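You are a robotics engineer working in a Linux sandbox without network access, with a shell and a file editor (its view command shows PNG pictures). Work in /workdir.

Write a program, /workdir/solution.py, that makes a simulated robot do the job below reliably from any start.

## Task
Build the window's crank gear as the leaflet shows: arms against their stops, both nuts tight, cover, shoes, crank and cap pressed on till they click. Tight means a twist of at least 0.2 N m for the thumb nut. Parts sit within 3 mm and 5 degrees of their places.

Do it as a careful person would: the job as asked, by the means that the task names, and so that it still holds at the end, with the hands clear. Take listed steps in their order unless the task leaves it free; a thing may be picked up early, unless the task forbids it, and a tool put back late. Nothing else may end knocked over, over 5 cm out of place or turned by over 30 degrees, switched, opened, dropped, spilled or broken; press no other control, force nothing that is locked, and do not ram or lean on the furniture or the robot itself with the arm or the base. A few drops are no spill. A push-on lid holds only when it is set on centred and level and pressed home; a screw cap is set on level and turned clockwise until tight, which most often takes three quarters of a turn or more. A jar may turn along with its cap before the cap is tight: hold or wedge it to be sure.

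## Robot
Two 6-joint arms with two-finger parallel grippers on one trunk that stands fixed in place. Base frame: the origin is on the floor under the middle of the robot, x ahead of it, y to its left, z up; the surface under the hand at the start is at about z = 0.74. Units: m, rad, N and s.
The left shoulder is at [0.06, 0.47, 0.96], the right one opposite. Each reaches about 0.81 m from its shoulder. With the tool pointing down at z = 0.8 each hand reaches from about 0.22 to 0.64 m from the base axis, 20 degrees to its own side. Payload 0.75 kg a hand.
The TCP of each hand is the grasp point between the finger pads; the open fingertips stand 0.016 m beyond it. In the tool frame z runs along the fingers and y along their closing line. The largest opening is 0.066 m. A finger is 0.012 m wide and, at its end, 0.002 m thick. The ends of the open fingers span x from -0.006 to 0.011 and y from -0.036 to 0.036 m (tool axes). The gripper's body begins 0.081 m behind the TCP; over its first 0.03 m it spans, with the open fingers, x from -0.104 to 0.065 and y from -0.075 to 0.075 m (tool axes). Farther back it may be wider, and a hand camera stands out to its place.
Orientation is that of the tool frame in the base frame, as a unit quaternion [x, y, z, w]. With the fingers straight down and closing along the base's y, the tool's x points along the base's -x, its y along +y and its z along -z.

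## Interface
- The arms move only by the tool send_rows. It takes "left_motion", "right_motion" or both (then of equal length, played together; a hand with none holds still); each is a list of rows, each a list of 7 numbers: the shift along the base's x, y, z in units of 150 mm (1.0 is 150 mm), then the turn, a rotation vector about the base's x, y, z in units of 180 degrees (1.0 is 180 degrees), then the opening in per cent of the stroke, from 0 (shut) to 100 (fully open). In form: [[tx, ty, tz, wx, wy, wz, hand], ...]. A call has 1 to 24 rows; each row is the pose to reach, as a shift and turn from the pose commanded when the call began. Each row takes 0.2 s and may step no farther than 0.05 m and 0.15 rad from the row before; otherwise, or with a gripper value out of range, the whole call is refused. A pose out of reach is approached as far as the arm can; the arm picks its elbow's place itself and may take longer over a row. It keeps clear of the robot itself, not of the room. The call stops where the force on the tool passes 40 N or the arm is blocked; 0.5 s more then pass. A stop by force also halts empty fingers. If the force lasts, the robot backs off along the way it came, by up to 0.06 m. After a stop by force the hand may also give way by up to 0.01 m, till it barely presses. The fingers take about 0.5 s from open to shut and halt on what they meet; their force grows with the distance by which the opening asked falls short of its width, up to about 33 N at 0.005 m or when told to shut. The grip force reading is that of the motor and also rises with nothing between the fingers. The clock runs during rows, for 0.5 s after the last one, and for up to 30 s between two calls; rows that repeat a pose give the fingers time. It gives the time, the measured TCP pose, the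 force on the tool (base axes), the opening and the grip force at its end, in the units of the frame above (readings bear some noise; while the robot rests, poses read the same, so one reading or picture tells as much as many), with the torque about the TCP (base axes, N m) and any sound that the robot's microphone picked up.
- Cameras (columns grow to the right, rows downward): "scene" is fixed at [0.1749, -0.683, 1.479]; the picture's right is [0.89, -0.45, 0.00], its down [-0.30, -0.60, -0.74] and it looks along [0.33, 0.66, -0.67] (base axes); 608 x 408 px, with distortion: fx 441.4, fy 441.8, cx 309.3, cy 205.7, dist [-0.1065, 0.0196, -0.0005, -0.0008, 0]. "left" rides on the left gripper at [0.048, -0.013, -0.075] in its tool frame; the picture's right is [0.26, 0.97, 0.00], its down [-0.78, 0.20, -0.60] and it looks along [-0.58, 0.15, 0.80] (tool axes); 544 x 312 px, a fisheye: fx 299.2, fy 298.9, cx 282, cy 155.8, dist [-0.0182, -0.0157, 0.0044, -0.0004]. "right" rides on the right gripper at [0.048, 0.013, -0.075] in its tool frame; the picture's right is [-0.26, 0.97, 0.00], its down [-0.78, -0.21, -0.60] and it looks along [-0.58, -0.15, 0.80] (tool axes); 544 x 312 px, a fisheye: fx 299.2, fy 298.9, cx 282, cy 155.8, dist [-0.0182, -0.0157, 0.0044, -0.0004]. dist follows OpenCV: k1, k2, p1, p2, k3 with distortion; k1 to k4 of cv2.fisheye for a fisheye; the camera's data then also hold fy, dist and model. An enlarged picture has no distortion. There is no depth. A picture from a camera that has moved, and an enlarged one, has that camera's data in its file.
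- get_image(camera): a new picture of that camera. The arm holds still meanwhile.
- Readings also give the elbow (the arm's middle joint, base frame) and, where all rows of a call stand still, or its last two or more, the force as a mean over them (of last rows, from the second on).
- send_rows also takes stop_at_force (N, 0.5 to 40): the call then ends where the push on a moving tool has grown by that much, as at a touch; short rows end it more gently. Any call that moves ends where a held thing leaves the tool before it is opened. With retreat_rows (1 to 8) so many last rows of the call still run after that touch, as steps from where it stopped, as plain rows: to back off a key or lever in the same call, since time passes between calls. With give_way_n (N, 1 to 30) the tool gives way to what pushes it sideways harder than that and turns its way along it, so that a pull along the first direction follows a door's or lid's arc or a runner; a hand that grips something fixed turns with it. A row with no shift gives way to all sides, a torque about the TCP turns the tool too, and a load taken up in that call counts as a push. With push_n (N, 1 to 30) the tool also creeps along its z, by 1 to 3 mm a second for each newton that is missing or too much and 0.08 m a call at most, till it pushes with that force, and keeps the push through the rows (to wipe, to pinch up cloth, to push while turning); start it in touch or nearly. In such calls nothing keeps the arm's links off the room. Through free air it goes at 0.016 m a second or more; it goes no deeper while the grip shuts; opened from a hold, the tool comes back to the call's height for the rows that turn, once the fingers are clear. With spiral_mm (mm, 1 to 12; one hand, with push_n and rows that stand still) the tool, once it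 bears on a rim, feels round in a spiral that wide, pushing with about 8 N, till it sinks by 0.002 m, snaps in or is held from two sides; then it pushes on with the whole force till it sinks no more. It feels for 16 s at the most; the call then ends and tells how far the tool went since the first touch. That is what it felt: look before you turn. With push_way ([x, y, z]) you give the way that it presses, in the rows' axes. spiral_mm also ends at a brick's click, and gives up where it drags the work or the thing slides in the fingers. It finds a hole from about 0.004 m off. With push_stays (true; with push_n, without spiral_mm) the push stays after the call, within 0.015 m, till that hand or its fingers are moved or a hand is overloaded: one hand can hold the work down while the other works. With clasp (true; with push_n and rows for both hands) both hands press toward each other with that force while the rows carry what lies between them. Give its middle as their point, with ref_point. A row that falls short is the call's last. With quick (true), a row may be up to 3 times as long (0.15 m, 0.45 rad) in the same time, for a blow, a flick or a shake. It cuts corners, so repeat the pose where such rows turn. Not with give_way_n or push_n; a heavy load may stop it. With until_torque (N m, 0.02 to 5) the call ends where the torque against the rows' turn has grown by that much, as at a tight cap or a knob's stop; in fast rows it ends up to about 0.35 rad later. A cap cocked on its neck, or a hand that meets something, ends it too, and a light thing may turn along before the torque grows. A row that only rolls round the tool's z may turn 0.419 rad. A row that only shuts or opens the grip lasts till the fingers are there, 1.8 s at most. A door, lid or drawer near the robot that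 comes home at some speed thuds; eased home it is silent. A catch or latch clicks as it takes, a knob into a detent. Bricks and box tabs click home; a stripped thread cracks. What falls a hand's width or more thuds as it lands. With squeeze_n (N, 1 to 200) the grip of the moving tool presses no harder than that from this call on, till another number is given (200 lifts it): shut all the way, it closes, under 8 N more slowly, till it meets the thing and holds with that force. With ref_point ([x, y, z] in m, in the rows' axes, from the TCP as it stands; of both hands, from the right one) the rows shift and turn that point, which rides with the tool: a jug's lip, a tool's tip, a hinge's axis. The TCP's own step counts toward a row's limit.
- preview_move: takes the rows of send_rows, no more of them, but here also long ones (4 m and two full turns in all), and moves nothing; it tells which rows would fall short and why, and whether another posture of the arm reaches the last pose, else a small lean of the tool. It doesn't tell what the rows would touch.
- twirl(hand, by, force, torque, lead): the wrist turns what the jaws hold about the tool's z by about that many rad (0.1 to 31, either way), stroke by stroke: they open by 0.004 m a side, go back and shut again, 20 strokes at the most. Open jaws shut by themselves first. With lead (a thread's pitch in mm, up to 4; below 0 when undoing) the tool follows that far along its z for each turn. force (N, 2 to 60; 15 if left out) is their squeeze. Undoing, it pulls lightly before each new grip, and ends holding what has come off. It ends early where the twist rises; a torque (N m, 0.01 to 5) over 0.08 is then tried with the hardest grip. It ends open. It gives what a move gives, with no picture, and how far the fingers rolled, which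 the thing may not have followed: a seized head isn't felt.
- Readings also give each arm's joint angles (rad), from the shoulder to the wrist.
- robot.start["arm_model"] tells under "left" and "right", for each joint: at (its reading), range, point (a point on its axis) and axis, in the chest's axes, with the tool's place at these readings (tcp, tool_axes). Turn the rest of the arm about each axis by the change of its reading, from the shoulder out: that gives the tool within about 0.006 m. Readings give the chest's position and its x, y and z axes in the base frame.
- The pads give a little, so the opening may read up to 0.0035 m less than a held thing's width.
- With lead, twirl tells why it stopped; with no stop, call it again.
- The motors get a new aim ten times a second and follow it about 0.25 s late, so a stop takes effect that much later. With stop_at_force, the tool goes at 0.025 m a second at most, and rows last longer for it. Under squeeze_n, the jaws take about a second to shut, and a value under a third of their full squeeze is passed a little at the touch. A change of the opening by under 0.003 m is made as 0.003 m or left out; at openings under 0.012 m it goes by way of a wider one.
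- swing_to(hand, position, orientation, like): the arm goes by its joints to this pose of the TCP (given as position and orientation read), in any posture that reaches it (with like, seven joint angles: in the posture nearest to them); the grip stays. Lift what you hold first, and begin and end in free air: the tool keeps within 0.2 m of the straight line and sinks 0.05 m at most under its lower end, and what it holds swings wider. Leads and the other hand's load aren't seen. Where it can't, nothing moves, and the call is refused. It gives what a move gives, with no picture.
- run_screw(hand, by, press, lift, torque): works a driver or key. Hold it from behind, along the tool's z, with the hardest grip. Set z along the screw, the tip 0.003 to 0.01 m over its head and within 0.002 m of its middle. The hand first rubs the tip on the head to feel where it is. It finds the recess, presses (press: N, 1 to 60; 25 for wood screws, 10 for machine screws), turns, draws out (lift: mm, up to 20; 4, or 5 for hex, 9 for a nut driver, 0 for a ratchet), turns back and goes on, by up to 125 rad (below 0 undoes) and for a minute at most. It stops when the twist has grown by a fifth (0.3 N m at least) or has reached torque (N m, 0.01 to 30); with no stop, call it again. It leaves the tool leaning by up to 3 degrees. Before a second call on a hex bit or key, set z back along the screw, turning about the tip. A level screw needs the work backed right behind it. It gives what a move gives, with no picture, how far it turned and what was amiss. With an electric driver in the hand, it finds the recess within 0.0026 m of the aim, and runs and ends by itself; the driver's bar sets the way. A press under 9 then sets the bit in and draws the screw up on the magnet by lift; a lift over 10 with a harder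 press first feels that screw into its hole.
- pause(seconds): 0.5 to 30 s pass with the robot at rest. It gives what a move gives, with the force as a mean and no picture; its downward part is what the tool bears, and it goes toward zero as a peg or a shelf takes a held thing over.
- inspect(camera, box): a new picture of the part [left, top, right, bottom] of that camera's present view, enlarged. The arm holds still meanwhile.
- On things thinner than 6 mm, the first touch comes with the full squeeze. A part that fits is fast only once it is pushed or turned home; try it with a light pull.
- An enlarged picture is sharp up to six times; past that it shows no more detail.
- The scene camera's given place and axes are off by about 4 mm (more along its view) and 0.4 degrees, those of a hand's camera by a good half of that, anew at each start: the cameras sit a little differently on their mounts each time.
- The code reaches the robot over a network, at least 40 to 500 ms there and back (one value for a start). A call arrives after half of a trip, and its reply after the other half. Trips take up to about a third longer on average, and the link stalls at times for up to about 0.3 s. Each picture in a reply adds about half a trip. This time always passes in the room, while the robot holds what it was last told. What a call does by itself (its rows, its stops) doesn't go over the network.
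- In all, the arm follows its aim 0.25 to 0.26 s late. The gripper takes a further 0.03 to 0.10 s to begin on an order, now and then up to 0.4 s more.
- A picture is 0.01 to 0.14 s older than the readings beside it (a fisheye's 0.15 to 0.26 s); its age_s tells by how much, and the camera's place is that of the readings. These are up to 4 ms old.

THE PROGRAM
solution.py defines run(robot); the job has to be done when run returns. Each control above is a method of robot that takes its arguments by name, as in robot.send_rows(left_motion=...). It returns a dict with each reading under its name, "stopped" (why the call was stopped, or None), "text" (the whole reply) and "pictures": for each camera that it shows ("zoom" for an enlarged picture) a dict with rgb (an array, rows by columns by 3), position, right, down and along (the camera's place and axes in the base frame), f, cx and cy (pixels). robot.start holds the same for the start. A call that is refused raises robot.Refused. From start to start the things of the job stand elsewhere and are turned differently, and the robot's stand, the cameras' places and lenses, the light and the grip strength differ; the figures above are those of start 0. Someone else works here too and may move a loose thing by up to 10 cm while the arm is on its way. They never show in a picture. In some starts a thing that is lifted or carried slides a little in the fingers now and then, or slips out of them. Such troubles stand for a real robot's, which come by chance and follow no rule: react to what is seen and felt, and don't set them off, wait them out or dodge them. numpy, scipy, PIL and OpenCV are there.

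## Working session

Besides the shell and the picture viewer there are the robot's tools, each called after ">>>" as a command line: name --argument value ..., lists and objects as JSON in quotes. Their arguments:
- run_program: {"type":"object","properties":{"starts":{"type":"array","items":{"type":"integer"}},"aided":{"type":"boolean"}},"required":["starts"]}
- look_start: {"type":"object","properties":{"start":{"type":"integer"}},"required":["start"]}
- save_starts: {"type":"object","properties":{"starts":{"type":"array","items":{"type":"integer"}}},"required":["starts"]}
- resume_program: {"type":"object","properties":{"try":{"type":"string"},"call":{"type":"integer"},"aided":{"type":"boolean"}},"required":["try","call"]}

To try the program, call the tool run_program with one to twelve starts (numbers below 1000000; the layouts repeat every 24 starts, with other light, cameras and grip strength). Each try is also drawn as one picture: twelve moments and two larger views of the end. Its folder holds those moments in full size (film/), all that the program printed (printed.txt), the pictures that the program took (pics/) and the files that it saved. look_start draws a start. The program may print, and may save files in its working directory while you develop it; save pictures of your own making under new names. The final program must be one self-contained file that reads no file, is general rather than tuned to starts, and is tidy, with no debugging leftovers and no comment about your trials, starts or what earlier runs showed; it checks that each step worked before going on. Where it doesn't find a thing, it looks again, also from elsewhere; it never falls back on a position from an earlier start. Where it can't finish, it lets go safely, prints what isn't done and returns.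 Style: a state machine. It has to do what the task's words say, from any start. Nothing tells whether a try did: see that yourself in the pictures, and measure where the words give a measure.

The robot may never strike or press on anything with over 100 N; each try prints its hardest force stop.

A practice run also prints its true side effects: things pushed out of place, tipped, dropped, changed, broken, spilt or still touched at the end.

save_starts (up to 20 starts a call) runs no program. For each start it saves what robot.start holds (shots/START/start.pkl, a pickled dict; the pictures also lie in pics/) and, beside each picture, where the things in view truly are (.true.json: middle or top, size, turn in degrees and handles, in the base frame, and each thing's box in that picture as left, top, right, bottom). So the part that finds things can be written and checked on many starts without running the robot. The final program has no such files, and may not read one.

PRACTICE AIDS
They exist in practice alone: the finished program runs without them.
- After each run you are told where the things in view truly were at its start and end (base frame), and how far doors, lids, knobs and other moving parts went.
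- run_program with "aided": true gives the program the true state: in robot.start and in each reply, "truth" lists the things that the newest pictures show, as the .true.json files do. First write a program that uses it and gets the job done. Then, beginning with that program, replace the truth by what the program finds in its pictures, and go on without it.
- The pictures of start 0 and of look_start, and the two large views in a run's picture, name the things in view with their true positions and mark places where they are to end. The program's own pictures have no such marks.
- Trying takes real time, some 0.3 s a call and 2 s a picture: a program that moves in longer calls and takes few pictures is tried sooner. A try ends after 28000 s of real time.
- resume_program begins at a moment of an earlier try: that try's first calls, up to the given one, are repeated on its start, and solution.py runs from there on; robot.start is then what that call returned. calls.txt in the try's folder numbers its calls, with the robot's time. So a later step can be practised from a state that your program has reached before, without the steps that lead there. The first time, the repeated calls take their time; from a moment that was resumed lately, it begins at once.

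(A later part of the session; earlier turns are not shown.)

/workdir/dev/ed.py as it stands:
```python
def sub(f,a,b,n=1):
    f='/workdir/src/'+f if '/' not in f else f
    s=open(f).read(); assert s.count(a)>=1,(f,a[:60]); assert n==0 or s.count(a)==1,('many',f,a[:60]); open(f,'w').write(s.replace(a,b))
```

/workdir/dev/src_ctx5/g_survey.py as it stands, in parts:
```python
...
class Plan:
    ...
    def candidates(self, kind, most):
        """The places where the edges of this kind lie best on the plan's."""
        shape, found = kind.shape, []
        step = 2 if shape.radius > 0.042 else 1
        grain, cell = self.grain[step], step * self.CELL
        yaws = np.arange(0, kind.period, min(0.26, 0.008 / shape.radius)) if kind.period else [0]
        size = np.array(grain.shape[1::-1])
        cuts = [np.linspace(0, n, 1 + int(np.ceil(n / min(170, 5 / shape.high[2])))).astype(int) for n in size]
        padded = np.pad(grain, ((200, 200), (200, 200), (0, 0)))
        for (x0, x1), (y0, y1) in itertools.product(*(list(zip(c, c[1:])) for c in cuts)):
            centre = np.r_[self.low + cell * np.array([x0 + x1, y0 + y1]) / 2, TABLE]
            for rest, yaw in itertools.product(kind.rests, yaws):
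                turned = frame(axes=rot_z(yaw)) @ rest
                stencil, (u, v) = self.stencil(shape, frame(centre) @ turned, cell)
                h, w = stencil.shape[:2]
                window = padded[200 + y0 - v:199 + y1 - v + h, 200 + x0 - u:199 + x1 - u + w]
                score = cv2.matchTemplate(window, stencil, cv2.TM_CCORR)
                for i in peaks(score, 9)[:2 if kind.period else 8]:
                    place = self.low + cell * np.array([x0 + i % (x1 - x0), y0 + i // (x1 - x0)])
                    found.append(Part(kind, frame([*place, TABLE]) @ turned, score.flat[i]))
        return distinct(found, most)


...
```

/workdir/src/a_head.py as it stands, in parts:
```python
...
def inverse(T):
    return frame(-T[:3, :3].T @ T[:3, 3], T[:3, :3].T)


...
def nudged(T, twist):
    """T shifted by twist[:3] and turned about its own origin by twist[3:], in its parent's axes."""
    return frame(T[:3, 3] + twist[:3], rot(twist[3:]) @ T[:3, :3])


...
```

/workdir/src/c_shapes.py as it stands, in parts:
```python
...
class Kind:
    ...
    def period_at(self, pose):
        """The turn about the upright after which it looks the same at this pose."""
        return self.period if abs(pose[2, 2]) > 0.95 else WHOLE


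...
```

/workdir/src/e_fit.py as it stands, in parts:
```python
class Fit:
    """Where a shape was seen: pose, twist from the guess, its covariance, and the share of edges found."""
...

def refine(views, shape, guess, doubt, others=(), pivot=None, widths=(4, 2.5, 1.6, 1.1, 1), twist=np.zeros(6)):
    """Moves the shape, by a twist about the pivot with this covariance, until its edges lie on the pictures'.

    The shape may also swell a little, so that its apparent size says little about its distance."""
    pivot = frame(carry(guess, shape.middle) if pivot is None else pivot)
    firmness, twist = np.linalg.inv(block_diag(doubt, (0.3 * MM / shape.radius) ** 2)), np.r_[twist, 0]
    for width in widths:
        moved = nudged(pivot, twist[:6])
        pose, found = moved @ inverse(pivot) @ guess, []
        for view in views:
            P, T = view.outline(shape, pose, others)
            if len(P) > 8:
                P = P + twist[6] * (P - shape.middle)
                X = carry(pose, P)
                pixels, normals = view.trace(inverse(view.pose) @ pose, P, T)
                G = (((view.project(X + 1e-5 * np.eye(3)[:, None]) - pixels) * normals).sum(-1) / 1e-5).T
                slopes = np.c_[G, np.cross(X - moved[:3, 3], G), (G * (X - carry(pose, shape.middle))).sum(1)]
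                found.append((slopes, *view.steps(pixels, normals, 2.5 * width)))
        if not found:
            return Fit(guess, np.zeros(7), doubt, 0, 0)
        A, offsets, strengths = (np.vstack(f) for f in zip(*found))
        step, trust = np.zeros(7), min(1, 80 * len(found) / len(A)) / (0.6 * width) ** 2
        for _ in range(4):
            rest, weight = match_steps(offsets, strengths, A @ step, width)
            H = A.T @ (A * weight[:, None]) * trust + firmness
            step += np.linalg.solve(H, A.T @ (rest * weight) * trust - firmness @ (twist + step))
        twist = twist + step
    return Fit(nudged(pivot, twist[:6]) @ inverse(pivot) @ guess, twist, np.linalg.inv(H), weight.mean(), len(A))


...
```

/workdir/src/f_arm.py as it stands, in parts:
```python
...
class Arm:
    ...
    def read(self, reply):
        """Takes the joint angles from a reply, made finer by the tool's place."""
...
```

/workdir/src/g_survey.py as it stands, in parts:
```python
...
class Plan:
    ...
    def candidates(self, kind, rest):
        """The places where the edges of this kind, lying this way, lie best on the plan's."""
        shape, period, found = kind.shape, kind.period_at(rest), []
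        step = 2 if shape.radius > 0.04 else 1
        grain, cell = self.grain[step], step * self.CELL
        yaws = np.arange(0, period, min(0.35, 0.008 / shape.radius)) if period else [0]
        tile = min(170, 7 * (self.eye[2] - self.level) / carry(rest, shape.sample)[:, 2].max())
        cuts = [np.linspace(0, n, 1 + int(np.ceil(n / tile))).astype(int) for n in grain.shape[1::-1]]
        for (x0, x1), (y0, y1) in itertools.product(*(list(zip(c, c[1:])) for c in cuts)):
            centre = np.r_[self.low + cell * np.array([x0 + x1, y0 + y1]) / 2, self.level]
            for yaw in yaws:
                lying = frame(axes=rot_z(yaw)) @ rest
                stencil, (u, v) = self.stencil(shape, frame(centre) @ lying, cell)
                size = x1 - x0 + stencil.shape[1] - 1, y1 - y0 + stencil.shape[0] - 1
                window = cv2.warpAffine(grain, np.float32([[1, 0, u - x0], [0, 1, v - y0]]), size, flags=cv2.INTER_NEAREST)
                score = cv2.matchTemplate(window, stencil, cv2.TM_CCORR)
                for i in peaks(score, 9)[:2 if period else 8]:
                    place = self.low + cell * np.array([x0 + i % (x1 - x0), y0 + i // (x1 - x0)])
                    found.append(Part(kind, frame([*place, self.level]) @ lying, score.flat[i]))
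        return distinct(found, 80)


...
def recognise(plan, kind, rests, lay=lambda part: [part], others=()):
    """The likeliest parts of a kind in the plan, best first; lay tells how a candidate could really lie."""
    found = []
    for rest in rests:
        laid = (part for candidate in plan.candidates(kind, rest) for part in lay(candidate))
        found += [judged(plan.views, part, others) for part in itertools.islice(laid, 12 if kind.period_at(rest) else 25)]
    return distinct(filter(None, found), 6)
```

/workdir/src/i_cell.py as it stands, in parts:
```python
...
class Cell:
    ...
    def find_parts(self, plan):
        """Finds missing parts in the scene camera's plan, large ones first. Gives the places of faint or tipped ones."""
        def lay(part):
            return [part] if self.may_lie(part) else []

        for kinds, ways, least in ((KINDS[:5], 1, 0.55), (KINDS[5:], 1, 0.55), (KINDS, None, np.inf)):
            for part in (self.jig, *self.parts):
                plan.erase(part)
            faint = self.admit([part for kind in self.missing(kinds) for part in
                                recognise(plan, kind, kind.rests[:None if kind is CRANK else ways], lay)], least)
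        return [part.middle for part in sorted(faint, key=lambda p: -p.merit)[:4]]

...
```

```bash
cd /workdir && cat src/k_job.py; cat dev/mk.py dev/rec.py dev/lib.py dev/brief.py
```

```text
# ---------------------------------------------------------------- the job

SWEEP = [(x, y, 0) for x in (-0.27, -0.09, 0.09, 0.27) for y in (-0.17, 0, 0.13)]
PATIENCE = 8                            # setbacks that one seat may cost


class Job(Fitter):
    """The state machine: each state does one thing and returns the next.

    Leads are places to look at for missing parts, suspects are seats whose parts may have been turned,
    and tolls make a grasp dearer each time it fails."""

    def __init__(self, robot):
        super().__init__(robot)
        self.seats, self.seat, self.chosen, self.move = leaflet(), None, None, None
        self.aside, self.direct = False, False
        self.leads, self.surveyed, self.suspects, self.askew = [], False, [], set()
        self.tolls, self.setbacks, self.nudges = collections.Counter(), collections.Counter(), collections.Counter()

    def run(self):
        state = self.begin
        while state:
            checkpoint(self, state)  # dev
            try:
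                state = state()
            except Setback as trouble:
                print(trouble)
                note("SETBACK", text=str(trouble))  # dev
                self.setbacks[self.seat] += 1
                state = self.recover if self.setbacks[self.seat] < PATIENCE + 4 else self.report

    def holds(self, grasps, pose, *without):
        return Holds(self.arms, grasps, pose, self.terrain(*without))

    def seat_holds(self, seat, *without):
        holds = self.holds(grasps_of(seat.kind), raised(self.jig.pose @ seat.pose, seat.drop), *without)
        holds.prices += [0 if grasp.firm else NEVER for grasp in holds.grasps]
        return holds

    def tolls_on(self, grasps):
        return np.array([[self.tolls[arm, grasp] + 0.7 * (arm is not self.busy) for grasp in grasps] for arm in self.arms])

    def best_hold(self, grasps, part):
        """The best way to get at a part without moving it."""
        holds = self.holds(grasps, part.pose, part)
        self.move = holds.to(holds, self.tolls_on(grasps))
        if self.move.price > NEVER:
            raise Setback(f"the fingers have no room at the {part.kind.name}")
        return self.move

    def plan_carry(self, part, aside):
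        """Plans the next carry of a part: toward its seat, or else just out of the way. False if there is none."""
        seat = self.seat if part.kind is self.seat.kind else next(s for s in self.seats if s.kind is part.kind and not s.part)
        start = self.holds(grasps_of(part.kind), part.pose, part)
        self.move, price, self.direct = route(part, start, self.seat_holds(seat, part), self.terrain(part),
                                              self.tolls_on(start.grasps), not aside)
        self.chosen, self.aside = part, aside
        return price < NEVER / 2

    def shut_in(self):
        """The loose parts that will be hard to get at once the parts before them have been fitted."""
        found = []
        for part in self.parts:
            before = list(itertools.takewhile(lambda seat: seat.kind is not part.kind, self.seats))
            later = [p for p in self.parts if p is not part and all(seat.kind is not p.kind for seat in before)]
            then = Terrain(self.jig, later + [Part(seat.kind, self.jig.pose @ seat.pose) for seat in before])
            prices = [Holds(self.arms, grasps_of(part.kind), part.pose, terrain).prices.min()
                      for terrain in (self.terrain(part), then)]
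            if prices[1] > prices[0] + DETOUR:
                found.append(part)
        return found

    def forget(self, part):
        """Takes a part off the list, to be looked for anew."""
        if part.seat:
            part.seat.part = None
        self.parts.remove(part)
        place = np.r_[part.middle[:2], TABLE + 0.01]
        self.leads, self.surveyed = [(place, swing) for swing in (0, 0.7, -0.7)], False

    def settle(self):
        """Takes the chosen part to be on its seat, until that has been checked."""
        part, seat = self.chosen, self.seat
        part.seat, seat.part = seat, part
        part.pose = raised(self.move.goal, THREAD * (part.kind is NUT) - seat.drop)

    # ------------------------------------------------------------ states

    def begin(self):
        for arm in self.arms:
            arm.wake()
            arm.park()
        return self.survey

    def survey(self):
        """Looks over the whole bench from the scene camera."""
        self.rest()
        plan = self.overview()
        if not self.jig:
            self.find_jig(plan)
        places = self.find_parts(plan)
        self.leads, self.surveyed = [(place, 0) for place in (*places, *carry(self.jig.pose, SWEEP))], True
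        note("survey", n=len(self.parts))  # dev
        return self.choose

    def search(self):
        """Follows a lead with a hand's camera."""
        place, swing = self.leads.pop(0)
        view = self.view_of(place, 0.25, swing)
        if view:
            self.scan(view, place, 0.55 - 0.02 * min(4, self.setbacks[self.seat]))
        return self.choose

    def choose(self):
        """Decides what comes next."""
        self.chosen = self.move = None
        if self.setbacks[self.seat] >= PATIENCE:
            return self.finish
        if not self.jig or self.missing() and (self.leads or not self.surveyed):
            return self.search if self.leads else self.survey
        unchecked = [seat for seat in self.seats if seat.part and not seat.done]
        if unchecked:
            self.seat = unchecked[0]
            return self.check
        if self.suspects:
            return self.align
        return self.pick if any(not seat.done for seat in self.seats) else self.finish

    def pick(self):
        """Picks the next seat, the harder of a pair first, and the part to be moved for it."""
        def price(part, seat):
            start, goal = starts[part], goals[seat]
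            on_jig = part.points[:, 2].min() > TABLE + 0.005
            return min(start.to(goal).price, start.prices.min() + goal.prices.min() + DETOUR) - 100 * on_jig

        self.seat = next(seat for seat in self.seats if not seat.done)
        kind = self.seat.kind
        if self.seat is self.seats[0] and any(self.plan_carry(part, aside=True) for part in self.shut_in()):
            return self.look
        starts = {p: self.holds(grasps_of(kind), p.pose, p) for p in self.parts if p.kind is kind and not p.seat}
        if not starts:
            self.surveyed = False
            raise Setback(f"no {kind.name} is to be seen")
        goals = {seat: self.seat_holds(seat, *starts) for seat in self.seats if seat.kind is kind and not seat.done}
        seats = sorted(goals, key=lambda seat: -goals[seat].prices.min())
        parts = min(itertools.permutations(starts), key=lambda order: price(order[0], seats[0]) / 5 + sum(map(price, order, seats)))
        self.seat = seats[0]
        if any(self.plan_carry(part, aside=False) for part in parts):
            return self.look
        for part in sorted(self.parts, key=lambda p: norm(p.points - parts[0].middle).min()):
            if not part.seat and self.holds(grasps_of(kind), parts[0].pose, parts[0], part).prices.min() < NEVER / 2:
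                if part is not parts[0] and self.plan_carry(part, aside=True):
                    return self.look
        self.chosen, self.move = parts[0], None
        raise Setback(f"there is no way to take the {kind.name} to its place")

    def look(self):
        """Looks at the chosen part from near by, and plans its carry anew."""
        part = self.chosen
        self.engage(self.move.arm)
        self.spot(part)
        if not self.plan_carry(part, self.aside):
            return self.choose
        note("=====", kind=part.kind.name, moves=[(self.move.arm.side, round(float(self.move.price), 1))] + [('mat', 0)] * (not self.direct), lean=float(np.degrees(lean_of(self.move.start @ self.move.grasp.pose))))  # dev
        return self.fetch

    def fetch(self):
        self.take(self.chosen, self.move)
        return self.fit if self.direct else self.hand_on

    def hand_on(self):
        """Sets the part down on the mat, to be taken anew."""
        self.set_down(self.move.goal)
        self.setbacks[self.seat] += 0.4
        return self.choose

    def fit(self):
        """Puts the held part on its seat. One that snaps on is pressed while it is still in the fingers."""
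        seat, arm = self.seat, self.busy
        goal = raised(self.move.goal, -seat.drop)
        if self.insert(seat, goal) < 3 * MM and seat.kind is NUT:
            raise Setback("the thumb nut missed its thread")
        self.settle()
        if seat.kind in SNAPS:
            arm.press(self.tool_for(frame(self.carried()[:3, 3], goal[:3, :3])), (8, 11, 14, 16))
            seat.fast = arm.clicks > 0
        if seat.kind in (LEVER, SHOE) and seat.fast:
            self.swing(seat)
        self.let_go()
        self.settle()
        return self.check

    def check(self):
        """Looks whether the part sits where it should, and whether it still has to be made fast."""
        seat, part, kind = self.seat, self.seat.part, self.seat.kind
        self.chosen, self.move, goal = part, None, self.jig.pose @ seat.pose
        doubt = level_doubt(0.0004, 0.002, 0.015, 0.04 if kind.period else 1e-4)
        doubt[:3, :3] += (0.002 * (kind is SHOE)) ** 2 * np.outer(goal[:3, 1], goal[:3, 1])
        near = self.busy and norm(self.busy.tool()[:3, 3] - part.middle) < 0.09
        pose = self.examine(part, doubt, part.pose[:3, 3] - UP * (0.05 if kind in (CRANK, CAP) else 0), near)
        locked = seat.fast and kind in (NUT, *SNAPS)
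        if pose is None and not locked:
            self.forget(part)
            raise Setback(f"the {kind.name} is not on its seat")
        pose = goal if pose is None else pose
        height = pose[2, 3] - goal[2, 3]
        if not seat.fast:
            part.pose = raised(goal, height) if kind is NUT else pose
            return self.screw if kind is NUT else self.press
        if height > 2.2 * MM and not locked:
            part.pose, part.seat, seat.part = pose, None, None
            self.setbacks[seat] += 1
            return self.choose
        part.pose = frame([*(pose if kind is SHOE else goal)[:2, 3], goal[2, 3]], rot_z(yaw_of(pose)))
        seat.done = True
        if kind in (CRANK, CAP):
            self.suspects = [s for sort in (CRANK, SHOE) for s in self.seats if s.kind is sort]
        return self.choose

    def screw(self):
        nut, goal = self.seat.part, self.jig.pose @ self.seat.pose
        if nut.pose[2, 3] > goal[2, 3] + 0.7 * MM:
            self.run_down(nut, goal)
        self.tighten(nut, goal)
        self.seat.fast = True
        return self.check

    def press(self):
        seat = self.seat
        seat.fast = self.press_home(seat.part, self.best_hold(presses_of(seat.kind), seat.part))
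        if not seat.fast:
            raise Setback(f"the {seat.kind.name} does not click")
        seat.part.pose = frame([*seat.part.pose[:2, 3], (self.jig.pose @ seat.pose)[2, 3]], seat.part.pose[:3, :3])
        return self.check

    def align(self):
        """Sees to it that the crank points as shown, or that a toothed arm is against its stop."""
        self.seat = seat = self.suspects[0]
        self.chosen = part = seat.part
        pivot, _ = self.swing_of(seat, part.pose)
        pose = self.examine(part, level_doubt(6e-4, 6e-4, 0.01, 0.06 if part.kind is CRANK else 0.03), pivot)
        part.pose = part.pose if pose is None else pose
        note("align", kind=part.kind.name, turn=float(self.swing_of(seat, part.pose)[1]), seen=pose is not None)  # dev
        if pose is not None and abs(self.swing_of(seat, pose)[1]) < (0.035 if part.kind is CRANK else 0.012):
            self.askew.discard(self.suspects.pop(0))
        elif pose is None or self.nudges[seat] >= 4:
            self.askew.add(self.suspects.pop(0))
        else:
            self.nudges[seat] += 1
            self.grab(part, self.best_hold(nudges_of(part.kind), part))
            self.swing(seat)
            self.let_go()
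        return self.choose

    def recover(self):
        """Frees the hand, and gives up what is no longer known."""
        arm, move, part, seat = self.busy, self.move, self.chosen, self.seat
        if self.part and not part.seat:
            if seat.kind in (LEVER, SPINDLE, SHOE) and self.setbacks[seat] > 1:
                self.suspects = [s for s in self.seats if s.kind is LEVER and s.done
                                 and not any(t.part and t.guide and t.guide[0] is s for t in self.seats)]
            if arm.width >= arm.girth:
                self.put_back(move.start @ move.grasp.pose)
            elif self.direct and norm((self.carried() - move.goal)[:2, 3]) < 0.012:
                self.drop_load()
                self.settle()
        if self.part:
            self.drop_load()
            if part.seat and not part.seat.done:
                self.settle()
        if move:
            self.tolls[move.arm, move.grasp] += 2
        if part in self.parts and not part.seat:
            self.forget(part)
        if arm:
            arm.ease()
            arm.glide(raised(arm.tool(), 0.01), opening=min(STROKE, arm.width + 0.008), stride=0.01)
        return self.choose

    def finish(self):
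        self.rest()
        return self.report

    def report(self):
        undone = [seat.kind.name for seat in self.seats if not seat.done or seat in self.askew]
        print("Not done: " + ", ".join(undone) if undone else "The crank gear is built.")


def run(robot):
    return devrun(Rec(robot))  # dev
    Job(robot).run()
import sys,glob
"""mk.py [final | resume RUN CALL STATE | extra files]"""
src=''.join(open(f).read() for f in sorted(glob.glob('/workdir/src/*.py'))); a=sys.argv[1:]
if a[:1]==['final']: src=''.join(l for l in src.splitlines(True) if not l.rstrip().endswith('# dev'))
else:
    src+=open('/workdir/dev/rec.py').read()
    if a[:1]==['resume']: src+=f'RESUME=({a[1]!r},{a[2]},{a[3]!r})\n'; a=a[4:]
    for f in a: src+=open(f).read()
open('/workdir/solution.py','w').write(src); compile(src,'solution.py','exec'); print(len(src.splitlines()),'lines')


import pickle, time, traceback, os, io
LOG = []
def strip(r):
    r = dict(r)
    if r.get('pictures'): r['pictures'] = {k: {a: b for a, b in p.items() if a != 'rgb'} for k, p in r['pictures'].items()}
    return r
class Rec:
    n = 0; pics = 0; clock = 0; truth = None
    def __init__(s, robot): s.robot = robot; s.start = robot.start; s.Refused = robot.Refused; LOG.append(('start', {}, strip(robot.start), 0))
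    def __getattr__(s, n):
        f = getattr(s.robot, n)
        def g(**kw):
            r = f(**kw); Rec.n += 1; LOG.append((n, kw, strip(r), Rec.n)); Rec.clock = r.get('clock', Rec.clock)
            if n not in ('get_image','inspect') and (r.get('stopped') or extra(r)): note('event', text=str(extra(r))[:110])
            return r
        return g
_vi = View.__init__
def _vinit(s, p): _vi(s, p); s.call = Rec.n
View.__init__ = _vinit
def fmt(v):
    if isinstance(v, np.ndarray): return '[' + ' '.join(f'{x:.1f}' for x in v.ravel() * (1e3 if np.abs(v).max(initial=0) < .5 else 1)) + ']'
    if isinstance(v, float): return f'{v*1e3:.1f}m' if abs(v) < .1 else f'{v:.2f}'
    return str(v)
def note(tag, view=None, items=(), **kw):
    line = f'{Rec.n} {Rec.clock:.0f}s {tag} ' + ' '.join(f'{k}={fmt(v)}' for k, v in kw.items() if v is not None)
    with open('notes.txt', 'a') as f: f.write(line + '\n')
    if view is not None: kw.update(call=view.call, cam=view.pose.copy(), q=getattr(view, 'q', None), items=[(k.name, p.copy()) for k, p in items], blockers=[T for _, T in view.blockers])
    LOG.append(('note', kw, tag, Rec.n))
def save(): pickle.dump(LOG, open('log.pkl', 'wb'))
def extra(r): return [l for l in r['text'].splitlines() if not l.startswith(('left_','right_','clock','chest','left joints','right joints','stops so far','truth'))] or None
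def all_grasps(): return [g for k in KINDS for g in grasps_of(k)] + [g for k in SNAPS for g in presses_of(k)] + [g for k in (LEVER, CRANK) for g in nudges_of(k)]
class Freezer(pickle.Pickler):
    def persistent_id(s, o):
        if isinstance(o, Kind): return ('kind', o.name)
        if isinstance(o, Rec): return ('robot', 0)
        if isinstance(o, Grasp): return ('grasp', (o.kind.name, o.pose.tolist(), o.width, o.opening))
        if isinstance(o, type) and globals().get(o.__name__) is o and o.__module__ == Part.__module__: return ('class', o.__name__)
def thaw(blob, robot=None):
    class U(pickle.Unpickler):
        def persistent_load(s, k):
            t, v = k
            if t == 'grasp': return min((g for g in all_grasps() if g.kind.name == v[0]), key=lambda g: np.abs(g.pose - v[1]).sum() + abs(g.width - v[2]) + abs(g.opening - v[3]))
            return robot if t == 'robot' else globals()[v] if t == 'class' else next(k for k in KINDS + [JIG] if k.name == v)
    return U(io.BytesIO(blob)).load()
def checkpoint(job, state):
    b = io.BytesIO(); Freezer(b).dump({k: v for k, v in job.__dict__.items() if k != 'begin'})
    LOG.append(('note', dict(state=state.__name__, blob=b.getvalue()), 'state', Rec.n))
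    with open('notes.txt', 'a') as f: f.write(f'{Rec.n} @{state.__name__}\n')
    if state.__name__ == 'pick': save()
RESUME = None
def devrun(robot):
    try:
        if RESUME:
            run, call, name = RESUME; L = pickle.load(open(f'/workdir/runs/{run}/log.pkl', 'rb')); d = [e[1] for e in L if e[2] == 'state' and e[3] == call and e[1]['state'] == name][0]
            first = dict(L[0][2]); first['pictures'] = {k: dict(p, rgb=np.zeros((408, 608, 3) if k == 'scene' else (312, 544, 3), np.uint8)) for k, p in first['pictures'].items()}
            robot.start = first; Rec.n = call
            job = Job(robot); job.__dict__.update(thaw(d['blob'], robot)); job.begin = getattr(job, name)
        else: job = Job(robot)
        globals()['JOB'] = job
        job.run()
    except Exception: note('EXC', t=traceback.format_exc()); print(traceback.format_exc()[-500:])
    finally: save()
import glob,json,pickle,os,sys,time
ROOT='/workdir'
def source(skip=()): return ''.join(open(f).read() for f in sorted(glob.glob(ROOT+'/src/*.py')) if os.path.basename(f)[0] not in skip)
for _f in sorted(glob.glob(ROOT+'/src/*.py')): exec(compile(open(_f).read(),_f,'exec'))
from mont import mont
def loadview(png):
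    d=json.load(open(png[:-4]+'.json')); d['rgb']=cv2.imread(png)[...,::-1]; return View(d)
def draw(view,items,scale=2,crop=None,gamma=0.8):
    im=cv2.resize((255*(view.rgb[...,::-1]/255.)**gamma).astype(np.uint8),None,fx=scale,fy=scale,interpolation=cv2.INTER_CUBIC)
    cols=[(0,0,255),(0,255,0),(255,0,255),(0,255,255),(255,255,0)]
    for k,(s,T) in enumerate(items):
        P,_=view.outline(s,T,[b for b in items if b[1] is not T],3000)
        for u in view.project(carry(T,P)): cv2.circle(im,tuple(int(round(x)) for x in ((u+.5)*scale-.5)*4),2,cols[k%5],-1,shift=2)
    if crop is not None:
        c=(view.project(crop[0])*scale).astype(int); w,h=crop[1:]; im=cv2.getRectSubPix(im,(w,h),(float(c[0]),float(c[1])))
    return im
np.set_printoptions(precision=2,suppress=True,linewidth=170)
def loadlog(run):
    d=run if run.startswith('/') else glob.glob(f'{ROOT}/runs/{run}')[0]; L=pickle.load(open(d+'/log.pkl','rb'))
    F=sorted((f for f in glob.glob(d+'/pics/*.png') if not os.path.basename(f).startswith('000')),key=lambda f:int(os.path.basename(f).split('_')[0]))
    for e,f in zip([e for e in L if e[0] in('inspect','get_image')],F): e[2]['file']=f
    return d,L
def logview(d,e):
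    p=dict(list(e[2]['pictures'].values())[0]); p['rgb']=cv2.imread(e[2]['file'])[...,::-1]; return View(p)
def note(*a,**k): pass
def checkpoint(*a): pass
def thaw(blob):
    g=dict(globals()); s=open(ROOT+'/dev/rec.py').read(); exec(s[s.index('def all_grasps'):s.index('def checkpoint')],g); g['io']=__import__('io'); return g['thaw'](blob)
def jobat(L,call,name=None):
    e=[e for e in L if e[2]=='state' and e[3]<=call and name in(None,e[1]['state'])][-1]; j=Job.__new__(Job); j.__dict__.update(thaw(e[1]['blob'])); return j
"""brief.py RUN... : one line per carry"""
import sys,glob,re
for pat in sys.argv[1:]:
  for d in sorted(glob.glob(f'/workdir/runs/{pat}'),key=lambda s:int(s.split('start')[-1])):
    print('##',d.split('/')[-1]); line=''; last={}
    def flush():
        global line
        if line: print(line)
        line=''
    for l in open(d+'/notes.txt'):
        p=l.split()
        if len(p)<3 or 'stops so far' in l and 'stopped' not in l: continue
        tag=p[2]; g=lambda k:(re.search(k+r'=(\[.*?\]|\S+)',l) or [0,''])[1]
        if tag=='=====': flush(); line=f"{p[0]} {p[1]} {l.split('kind=')[1].split(' moves')[0][-7:]} "+''.join(f'{a[0]}{b}' for a,b in re.findall(r"'(\w+)', ([\d.]+)",l))+f" L{g('lean')[:2]} "; prev=''
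        elif tag=='landed': line+='.'
        elif tag=='peck':
            line+='p' if prev!='peck' else ''
        elif tag=='down': last=g('off').strip('[]').split()[2]
        elif tag=='check': line+=f" chk{g('score')}[{' '.join(g('twist').strip('[]').split()[2:])}]"
        elif tag=='study' and 'SLID' in l: line+=' S'+re.sub(r'\.\d','',g('SLID'))
        elif tag=='event' and 'torque' in l: line+='T'
        elif tag in('SETBACK','EXC','event','survey','NOTE'): line+=f' <{p[0]} {tag} '+' '.join(p[3:]).replace('text=','').replace('stopped=','')[:(45 if tag!='EXC' else 600)]+'>'
        if prev=='down' and tag!='down' if 'prev' in dir() else 0: line+=f'v{last} '
        prev=tag
    flush()
```

```bash
cd /workdir && cat dev/ed.py && cat dev/t_survey.py && cat dev/mock.py | head -80 && cat dev/see.py
```

```text
def sub(f,a,b,n=1):
    f='/workdir/src/'+f if '/' not in f else f
    s=open(f).read(); assert s.count(a)>=1,(f,a[:60]); assert n==0 or s.count(a)==1,('many',f,a[:60]); open(f,'w').write(s.replace(a,b))
from lib import *
from dims import NAMES
N2={'bushing':BUSHING,'arm':LEVER,'ring':RING,'bearing':BEARING,'spindle':SPINDLE,'plate':PLATE,'collar':COLLAR,'shoe':SHOE,'nut':NUT,'cover':COVER,'crank':CRANK}
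def truth(k):
    return [(N2[NAMES[t['name']]],t) for t in json.load(open(f'/workdir/shots/{k}/pics/000_scene.true.json'))['things'] if t['name'] in NAMES]
def tiles(k):
    d,L=loadlog(f'010_start{k}'); return [logview(d,e) for e in L if e[0]=='inspect' and e[1]['camera']=='scene']
class Stub:
    def __init__(s,k): s.start=pickle.load(open(f'/workdir/shots/{k}/start.pkl','rb'))
    def get_image(s,camera):
        p=dict(s.e[2]['pictures'][camera]); p['rgb']=cv2.imread(s.e[2]['file'])[...,::-1]; return dict(pictures={camera:p})
def cell(k):
    c=Cell(Stub(k)); J,P=pickle.load(open(f'/tmp/sv{k}.pkl','rb')); c.jig=Part(JIG,J); KN={q.name:q for q in KINDS}; c.parts=[Part(KN[n],p,m) for n,p,m in P]; return c
if __name__=='__main__':
  for k in map(int,sys.argv[1:]):
    t0=time.time(); plan=Plan(tiles(k),BENCH); T=truth(k); c=Cell(Stub(k)); c.find_jig(plan); leads=c.find_parts(plan); s=str([(q.name,[round(float(min(norm(l[:2]-t["centre"][:2]) for l in leads)),2) for r,t in T if r is q]) for q in c.missing()])
    for p in c.parts:
        d=min([norm(p.middle[:2]-t['centre'][:2]) for q,t in T if q is p.kind]+[9]); s+=f' {p.kind.name[-5:]}:{p.merit:.2f}'+('' if d<.02 else f'X{(p.middle-c.jig.pose[:3,3])[:2].round(2)}')
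    print(k,len(c.parts),f'{time.time()-t0:.0f}s',s); pickle.dump((c.jig.pose,[(p.kind.name,p.pose,p.merit) for p in c.parts]),open(f'/tmp/sv{k}.pkl','wb'))
import pickle,numpy as np,kin0
from scipy.spatial.transform import Rotation as Rot
class Refused(Exception): pass
class Mock:
    Refused=Refused
    def __init__(s,k):
        s.start=pickle.load(open(f'/workdir/shots/{k}/start.pkl','rb')); s.P={h:kin0.fk(h,kin0.qread(h,s.start)) for h in('left','right')}; s.w={h:.066 for h in s.P}; s.t=0; s.M={}
        for h,(p,R) in s.P.items():
            c=s.start['pictures'][h]; s.M[h]=(R.T@(c['position']-p),R.T@np.array([c['right'],c['down'],c['along']]).T)
    def reply(s):
        r=dict(stopped=None,text='',clock=s.t,pictures={})
        for h,(p,R) in s.P.items():
            q=kin0.ik(h,p,R); assert q is not None,'reach'; q=q+[0,.024,.009,0,.004,0]; p,R=kin0.fk(h,q)
            r.update({h+'_position':list(p),h+'_orientation':list(Rot.from_matrix(R).as_quat()),h+'_joint angles':list(np.insert(q*kin0.SG[h],2,0)),h+'_gripper_width':s.w[h],h+'_contact_force':[0,0,0],h+'_wrist_torque':[0,0,0],h+'_finger_force':0})
        return r
    def swing_to(s,hand,position,orientation,like): s.P[hand]=(np.array(position),Rot.from_quat(orientation).as_matrix()); s.t+=3; return s.reply()
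    def send_rows(s,**kw):
        for h in s.P:
            if h+'_motion' not in kw: continue
            rows=np.array(kw[h+'_motion']); assert 1<=len(rows)<=24; p,R=s.P[h]; lp,lR=p,R
            for r in rows:
                a,B=p+r[:3]*.15,Rot.from_rotvec(r[3:6]*np.pi).as_matrix()@R
                assert np.linalg.norm(a-lp)<.05 and Rot.from_matrix(B@lR.T).magnitude()<.15 and 0<=r[6]<=100,(a-lp,Rot.from_matrix(B@lR.T).magnitude()); lp,lR=a,B
                assert kin0.ik(h,a,B) is not None
            s.P[h]=(lp,lR); s.w[h]=r[6]*.00066; s.t+=.2*len(rows)+.5
        return s.reply()
    def get_image(s,camera,key=None):
        c=dict(s.start['pictures'][camera])
        if camera in s.P:
            p,R=kin0.fk(camera,kin0.qread(camera,s.reply())); C=R@s.M[camera][1]; c.update(position=p+R@s.M[camera][0],right=C[:,0],down=C[:,1],along=C[:,2])
        s.t+=.3; return dict(pictures={key or camera:c})
    def inspect(s,camera,box): return s.get_image(camera,'zoom')
"""see.py RUN call[:tag] ...  -> /tmp/m.png ; options s=scale w=width h=height raw=1 c=cols"""
from lib import *
KN={k.name:k for k in KINDS+[JIG]}
def picfiles(d,L):
    return {e[3]:e for e in L if e[0] in('inspect','get_image') and 'file' in e[2]}
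def noteview(d,L,n,P=None):
    P=P or picfiles(d,L); v=logview(d,P[n['call']]); v.pose=n['cam']; v.q=n['q']
    e=P[n['call']]; side=e[1]['camera']
    w=[x[2][side+'_gripper_width'] for x in L if x[0] in('send_rows','swing_to','pause','start') and x[3]<=n['call']][-1] if side!='scene' else 0
    v.blockers=[(finger_shape(w),T) for T in n['blockers']]; v.width=w; return v
if __name__=='__main__':
    o=dict(a.split('=') for a in sys.argv[2:] if '=' in a); d,L=loadlog(sys.argv[1]); P=picfiles(d,L); ims=[]
    s=float(o.get('s',3)); w=int(o.get('w',400)); h=int(o.get('h',330)); c=int(o.get('c',3))
    for a in [a for a in sys.argv[2:] if '=' not in a]:
        call,_,tag=a.partition(':'); N=[e for e in L if e[0]=='note' and e[1].get('call')==int(call) and e[2].startswith(tag)]
        n=N[0][1]; v=noteview(d,L,n,P); items=[(KN[k].shape,T) for k,T in n['items']]
        mid=carry(items[0][1],items[0][0].middle if 'o' not in o else np.zeros(3)) if items else None
        for it in ([[],items] if o.get('raw')=='2' else [[]] if o.get('raw') else [items]):
            im=draw(v,it,s,(mid,w,h) if w else None); cv2.putText(im,f'{call} {N[0][2]}',(3,14),0,.5,(0,255,255),1); ims.append(im)
    while len(ims)%c: ims.append(ims[0]*0)
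    cv2.imwrite('/tmp/m.png',np.vstack([np.hstack(ims[i:i+c]) for i in range(0,len(ims),c)]))
```

```bash
cd /workdir/dev && cat > a_tmp.py <<'EOF'
from ed import sub
sub('e_fit.py','''    return Fit(nudged(pivot, twist[:6]) @ inverse(pivot) @ guess, twist, np.linalg.inv(H), weight.mean(), len(A))''',
'''    score = weight.mean() - 0.004 * max(0, firmness[6, 6] * twist[6] ** 2 - 4)
    return Fit(nudged(pivot, twist[:6]) @ inverse(pivot) @ guess, twist, np.linalg.inv(H), score, len(A))''') if 'def refine' in open('/workdir/src/e_fit.py').read() else print('elsewhere')
sub('g_survey.py','step = 2 if shape.radius > 0.04 else 1','step = 2 if shape.radius > 0.042 else 1')
sub('g_survey.py','min(0.35, 0.008 / shape.radius)','min(0.26, 0.008 / shape.radius)')
sub('g_survey.py','itertools.islice(laid, 12 if kind.period_at(rest) else 25)','itertools.islice(laid, 25)')
sub('i_cell.py','''sorted(faint, key=lambda p: -p.merit)[:4]]''','''sorted(faint, key=lambda p: (p.rest is not p.kind.rests[0], -p.merit))[:4]]''')
EOF
python a_tmp.py; (python t_survey.py 0 1 2 3 4 5 > /tmp/o1 2>&1 &  python t_survey.py 6 7 8 9 10 > /tmp/o2 2>&1; wait); cat /tmp/o1 /tmp/o2 | cut -c1-330
```

```text
0 17 41s [] cover:0.82 plate:0.81 d arm:0.78 d arm:0.73 indle:0.65 crank:0.60 shing:0.87 ollar:0.87 shing:0.86 shoe:0.86 b nut:0.84 shoe:0.81 aring:0.80 b nut:0.79  ring:0.79  ring:0.78 cap:0.68X[-0.06  0.17]
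1 17 42s [] cover:0.88 plate:0.85 d arm:0.80 crank:0.76 d arm:0.74 indle:0.68 ollar:0.88 shoe:0.87 shing:0.86 b nut:0.86 aring:0.83 shing:0.83 b nut:0.82  ring:0.81 shoe:0.81  ring:0.75 cap:0.69X[-0.08  0.15]
2 17 43s [] plate:0.87 cover:0.86 d arm:0.78 d arm:0.76 crank:0.71 indle:0.68 ollar:0.90 shoe:0.88 b nut:0.88 shoe:0.87 b nut:0.87 shing:0.86 shing:0.85 aring:0.84  ring:0.83  ring:0.82 cap:0.66X[-0.13  0.18]
3 15 49s [('spacer ring', [0.15, 0.03]), ('cap', [])] cover:0.86 plate:0.82 d arm:0.79 d arm:0.75 indle:0.71 crank:0.68 shoe:0.90 shing:0.87 aring:0.87 b nut:0.86 ollar:0.86 shoe:0.86 shing:0.86 b nut:0.85  ring:0.81
4 17 33s [] cover:0.89 plate:0.84 d arm:0.73 indle:0.73 d arm:0.73 crank:0.71 shing:0.86  ring:0.83 shing:0.82 shoe:0.80 shoe:0.79 b nut:0.77 ollar:0.76  ring:0.72 aring:0.71 b nut:0.70 cap:0.66X[-0.12  0.13]
5 17 45s [] cover:0.88 plate:0.87 d arm:0.78 d arm:0.75 crank:0.73 indle:0.67 ollar:0.90 shing:0.86 shing:0.86 b nut:0.83 aring:0.82 shoe:0.81 shoe:0.80 b nut:0.80  ring:0.78  ring:0.76 cap:0.71X[-0.04  0.19]
6 17 40s [] cover:0.86 plate:0.86 d arm:0.77 d arm:0.76 indle:0.70 crank:0.70 ollar:0.89 shing:0.87 b nut:0.85 b nut:0.85 shoe:0.85 aring:0.83 shing:0.83 shoe:0.82  ring:0.81  ring:0.80 cap:0.68X[-0.16  0.11]
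7 17 42s [] cover:0.90 plate:0.87 crank:0.80 d arm:0.67 indle:0.66 d arm:0.58 ollar:0.90 shing:0.89 shing:0.88 b nut:0.84 aring:0.81 b nut:0.81  ring:0.80  ring:0.79 shoe:0.79 shoe:0.79 cap:0.64X[-0.1   0.17]
8 17 36s [] cover:0.92 plate:0.86 d arm:0.80 crank:0.78 d arm:0.76 indle:0.70 shing:0.88 shing:0.85 b nut:0.83 shoe:0.80 aring:0.80 ollar:0.79 shoe:0.77  ring:0.75  ring:0.73 b nut:0.71 cap:0.70X[-0.09  0.07]
9 17 34s [] cover:0.91 plate:0.83 crank:0.73 indle:0.68 d arm:0.63 d arm:0.62 shing:0.88 shing:0.86 b nut:0.84 shoe:0.83  ring:0.83 b nut:0.82 shoe:0.80 aring:0.79  ring:0.79 cap:0.70X[-0.08  0.01] ollar:0.69
10 17 35s [] cover:0.81 plate:0.78 d arm:0.72 d arm:0.70 crank:0.69 indle:0.63 ollar:0.88 shing:0.87 b nut:0.83 b nut:0.83 aring:0.83 shoe:0.82 shoe:0.82  ring:0.80 shing:0.80  ring:0.77 cap:0.64X[-0.14  0.13]
```

```bash
cd /workdir && python dev/mk.py && (nohup sh -c 'while true; do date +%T; free -m | sed -n 2p; ps -eo pcpu,rss,cmd --sort=-rss | head -4 | cut -c1-100; sleep 120; done' > /tmp/ps.log 2>&1 &)
```

```text
2266 lines
```

>>> run_program --starts '[0,1,2,4]'

```text
start 0: the program ran to its end; ended at 1858 s after 880 calls; force stops 0; side effects: none; picture: runs/021_start0/film.png
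truly, at the start (base frame, m): pivot bushing middle [0.626, 0.18, 0.749], turned 168.0 degrees; toothed window arm middle [0.328, -0.254, 0.746], turned -95.0 degrees; spacer ring middle [0.632, -0.302, 0.744], turned -59.0 degrees; pivot bushing middle [0.451, -0.109, 0.749], turned 104.0 degrees; toothed window arm middle [0.455, -0.262, 0.746], turned -77.0 degrees; spacer ring middle [0.406, -0.116, 0.744], turned -100.0 degrees; bronze foot bearing middle [0.423, 0.126, 0.746], turned 40.0 degrees; pinion spindle middle [0.632, 0.024, 0.776], turned -155.0 degrees; gear top plate middle [0.316, 0.164, 0.748], turned -114.0 degrees; spindle collar middle [0.417, 0.205, 0.747], turned -23.0 degrees; track shoe middle [0.644, -0.164, 0.746], turned -63.0 degrees; thumb nut middle [0.434, 0.022, 0.747], turned 13.0 degrees; track shoe middle [0.704, -0.32, 0.746], turned 6.0 degrees; thumb nut middle [0.475, -0.021, 0.747], turned 173.0 degrees; gear cover middle [0.323, -0.061, 0.752], turned -86.0 degrees; spare window crank middle [0.471, 0.209, 0.755], turned -103.0 degrees
truly, at the end (base frame, m): toothed window arm middle [0.553, 0.031, 0.77], turned 90.0 degrees; toothed window arm middle [0.552, -0.109, 0.77], turned -90.0 degrees; pinion spindle middle [0.517, -0.018, 0.79], turned 162.0 degrees; gear top plate middle [0.531, -0.038, 0.789], turned -90.0 degrees; track shoe middle [0.552, 0.095, 0.774], turned 9.0 degrees; track shoe middle [0.704, -0.32, 0.746], turned 6.0 degrees; gear cover middle [0.528, -0.039, 0.798], turned -89.0 degrees; spare window crank middle [0.471, 0.209, 0.755], turned -103.0 degrees; crank cap middle [0.475, 0.125, 0.746], turned 170.0 degrees; slotted basket lid middle [0.355, -0.679, 0.751], turned -88.0 degrees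; blue bottle collar middle [0.34, 0.544, 0.75], turned -90.0 degrees
the shoe is not under the hand
the shoe is not under the hand
the shoe is not under the hand
the shoe is not under the hand
the shoe is not under the hand
the shoe is not under the hand
the shoe is not under the hand
the shoe is not under the hand
Not done: shoe, crank, cap

start 1: the program ran to its end; ended at 2313 s after 1301 calls; force stops 0; side effects: none; picture: runs/021_start1/film.png
truly, at the start (base frame, m): pivot bushing middle [0.477, 0.291, 0.749], turned 118.0 degrees; toothed window arm middle [0.316, -0.133, 0.746], turned 91.0 degrees; spacer ring middle [0.493, -0.177, 0.744], turned 129.0 degrees; pivot bushing middle [0.404, 0.203, 0.749], turned -125.0 degrees; toothed window arm middle [0.406, -0.133, 0.746], turned -95.0 degrees; spacer ring middle [0.362, -0.244, 0.744], turned -11.0 degrees; bronze foot bearing middle [0.268, 0.089, 0.746], turned -43.0 degrees; pinion spindle middle [0.632, 0.358, 0.776], turned -4.0 degrees; gear top plate middle [0.313, 0.271, 0.748], turned -85.0 degrees; spindle collar middle [0.628, 0.076, 0.747], turned 141.0 degrees; track shoe middle [0.468, -0.124, 0.746], turned 8.0 degrees; thumb nut middle [0.424, 0.062, 0.747], turned 138.0 degrees; track shoe middle [0.614, -0.21, 0.746], turned -53.0 degrees; thumb nut middle [0.454, 0.128, 0.747], turned 3.0 degrees; gear cover middle [0.357, 0.045, 0.752], turned -89.0 degrees; spare window crank middle [0.402, 0.325, 0.75], turned -104.0 degrees
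truly, at the end (base frame, m): toothed window arm middle [0.553, 0.133, 0.77], turned 91.0 degrees; toothed window arm middle [0.553, -0.009, 0.77], turned -91.0 degrees; gear top plate middle [0.53, 0.061, 0.789], turned -90.0 degrees; track shoe middle [0.552, 0.196, 0.774], turned 101.0 degrees; track shoe middle [0.552, -0.072, 0.774], turned 34.0 degrees; gear cover middle [0.528, 0.061, 0.798], turned -90.0 degrees; spare window crank middle [0.533, 0.055, 0.829], turned -61.0 degrees; crank cap middle [0.519, 0.079, 0.836], turned -89.0 degrees; blue bottle collar middle [0.34, 0.644, 0.75], turned -90.0 degrees; yellow bottle hood middle [0.34, 0.549, 0.764], turned -90.0 degrees; slotted basket lid middle [0.355, -0.579, 0.751], turned -88.0 degrees; bottle nipple middle [0.435, 0.649, 0.758], turned -90.0 degrees
the spacer ring does not go in
the thumb nut is not under the hand
The crank gear is built.

start 2: the program ran to its end; ended at 751 s after 374 calls; force stops 0; side effects: none; picture: runs/021_start2/film.png
truly, at the start (base frame, m): pivot bushing middle [0.516, 0.252, 0.749], turned -15.0 degrees; toothed window arm middle [0.324, -0.281, 0.746], turned -93.0 degrees; spacer ring middle [0.699, -0.353, 0.744], turned -105.0 degrees; pivot bushing middle [0.418, -0.046, 0.749], turned 79.0 degrees; toothed window arm middle [0.414, -0.211, 0.746], turned -81.0 degrees; spacer ring middle [0.55, -0.291, 0.744], turned -8.0 degrees; bronze foot bearing middle [0.27, -0.07, 0.746], turned 52.0 degrees; pinion spindle middle [0.57, 0.15, 0.776], turned 177.0 degrees; gear top plate middle [0.321, 0.179, 0.748], turned -96.0 degrees; spindle collar middle [0.488, 0.164, 0.747], turned 6.0 degrees; track shoe middle [0.606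, -0.207, 0.746], turned 58.0 degrees; thumb nut middle [0.423, 0.002, 0.747], turned -122.0 degrees; track shoe middle [0.702, -0.274, 0.746], turned 49.0 degrees; thumb nut middle [0.428, -0.093, 0.747], turned -40.0 degrees; gear cover middle [0.328, -0.049, 0.752], turned -90.0 degrees; spare window crank middle [0.431, 0.232, 0.75], turned -89.0 degrees
truly, at the end (base frame, m): pivot bushing middle [0.553, -0.014, 0.771], turned -122.0 degrees; toothed window arm middle [0.553, 0.032, 0.77], turned 91.0 degrees; spacer ring middle [0.699, -0.353, 0.744], turned -105.0 degrees; pivot bushing middle [0.553, -0.063, 0.771], turned 96.0 degrees; toothed window arm middle [0.553, -0.109, 0.77], turned -91.0 degrees; spacer ring middle [0.554, -0.063, 0.776], turned 43.0 degrees; bronze foot bearing middle [0.517, -0.019, 0.758], turned -79.0 degrees; pinion spindle middle [0.57, 0.15, 0.776], turned 177.0 degrees; gear top plate middle [0.321, 0.179, 0.748], turned -96.0 degrees; spindle collar middle [0.488, 0.164, 0.747], turned 6.0 degrees; track shoe middle [0.606, -0.207, 0.746], turned 58.0 degrees; thumb nut middle [0.423, 0.002, 0.747], turned -122.0 degrees; track shoe middle [0.702, -0.274, 0.746], turned 49.0 degrees; thumb nut middle [0.428, -0.093, 0.747], turned -40.0 degrees; gear cover middle [0.328, -0.049, 0.752], turned -90.0 degrees; spare window crank middle [0.431, 0.232, 0.75], turned -89.0 degrees
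the spacer ring is not under the hand
the spacer ring is not under the hand
the spacer ring is not under the hand
the spacer ring is not under the hand
the spacer ring is not under the hand
the spacer ring is not under the hand
the spacer ring is not under the hand
the spacer ring is not under the hand
Not done: spacer ring, spindle, top plate, thumb nut, thumb nut, collar, cover, shoe, shoe, crank, cap

start 4: the program ran to its end; ended at 2021 s after 1106 calls; force stops 0; side effects: none; picture: runs/021_start4/film.png
truly, at the start (base frame, m): pivot bushing middle [0.388, -0.007, 0.749], turned -136.0 degrees; toothed window arm middle [0.323, -0.287, 0.746], turned -86.0 degrees; spacer ring middle [0.678, -0.279, 0.744], turned 118.0 degrees; pivot bushing middle [0.433, 0.002, 0.749], turned 16.0 degrees; toothed window arm middle [0.436, -0.286, 0.746], turned -93.0 degrees; spacer ring middle [0.266, -0.114, 0.744], turned -93.0 degrees; bronze foot bearing middle [0.394, -0.137, 0.746], turned 120.0 degrees; pinion spindle middle [0.458, 0.195, 0.776], turned 43.0 degrees; gear top plate middle [0.36, 0.177, 0.748], turned -90.0 degrees; spindle collar middle [0.436, -0.134, 0.747], turned -57.0 degrees; track shoe middle [0.564, -0.278, 0.746], turned -117.0 degrees; thumb nut middle [0.421, -0.069, 0.747], turned 4.0 degrees; track shoe middle [0.686, -0.35, 0.746], turned -63.0 degrees; thumb nut middle [0.478, -0.081, 0.747], turned -46.0 degrees; gear cover middle [0.328, -0.099, 0.752], turned -90.0 degrees; spare window crank middle [0.422, 0.118, 0.755], turned -86.0 degrees
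truly, at the end (base frame, m): toothed window arm middle [0.553, -0.161, 0.77], turned -91.0 degrees; toothed window arm middle [0.553, -0.019, 0.77], turned 91.0 degrees; pinion spindle middle [0.516, -0.069, 0.79], turned -63.0 degrees; gear top plate middle [0.53, -0.09, 0.789], turned -90.0 degrees; track shoe middle [0.552, 0.045, 0.774], turned -85.0 degrees; track shoe middle [0.552, -0.225, 0.774], turned -73.0 degrees; gear cover middle [0.528, -0.089, 0.798], turned -89.0 degrees; spare window crank middle [0.532, -0.095, 0.829], turned -60.0 degrees; crank cap middle [0.518, -0.071, 0.836], turned 165.0 degrees; slotted basket lid middle [0.355, -0.729, 0.751], turned -88.0 degrees; slotted basket lid middle [0.361, -0.602, 0.751], turned -93.0 degrees
what the right hand held has slipped out
The crank gear is built.
```

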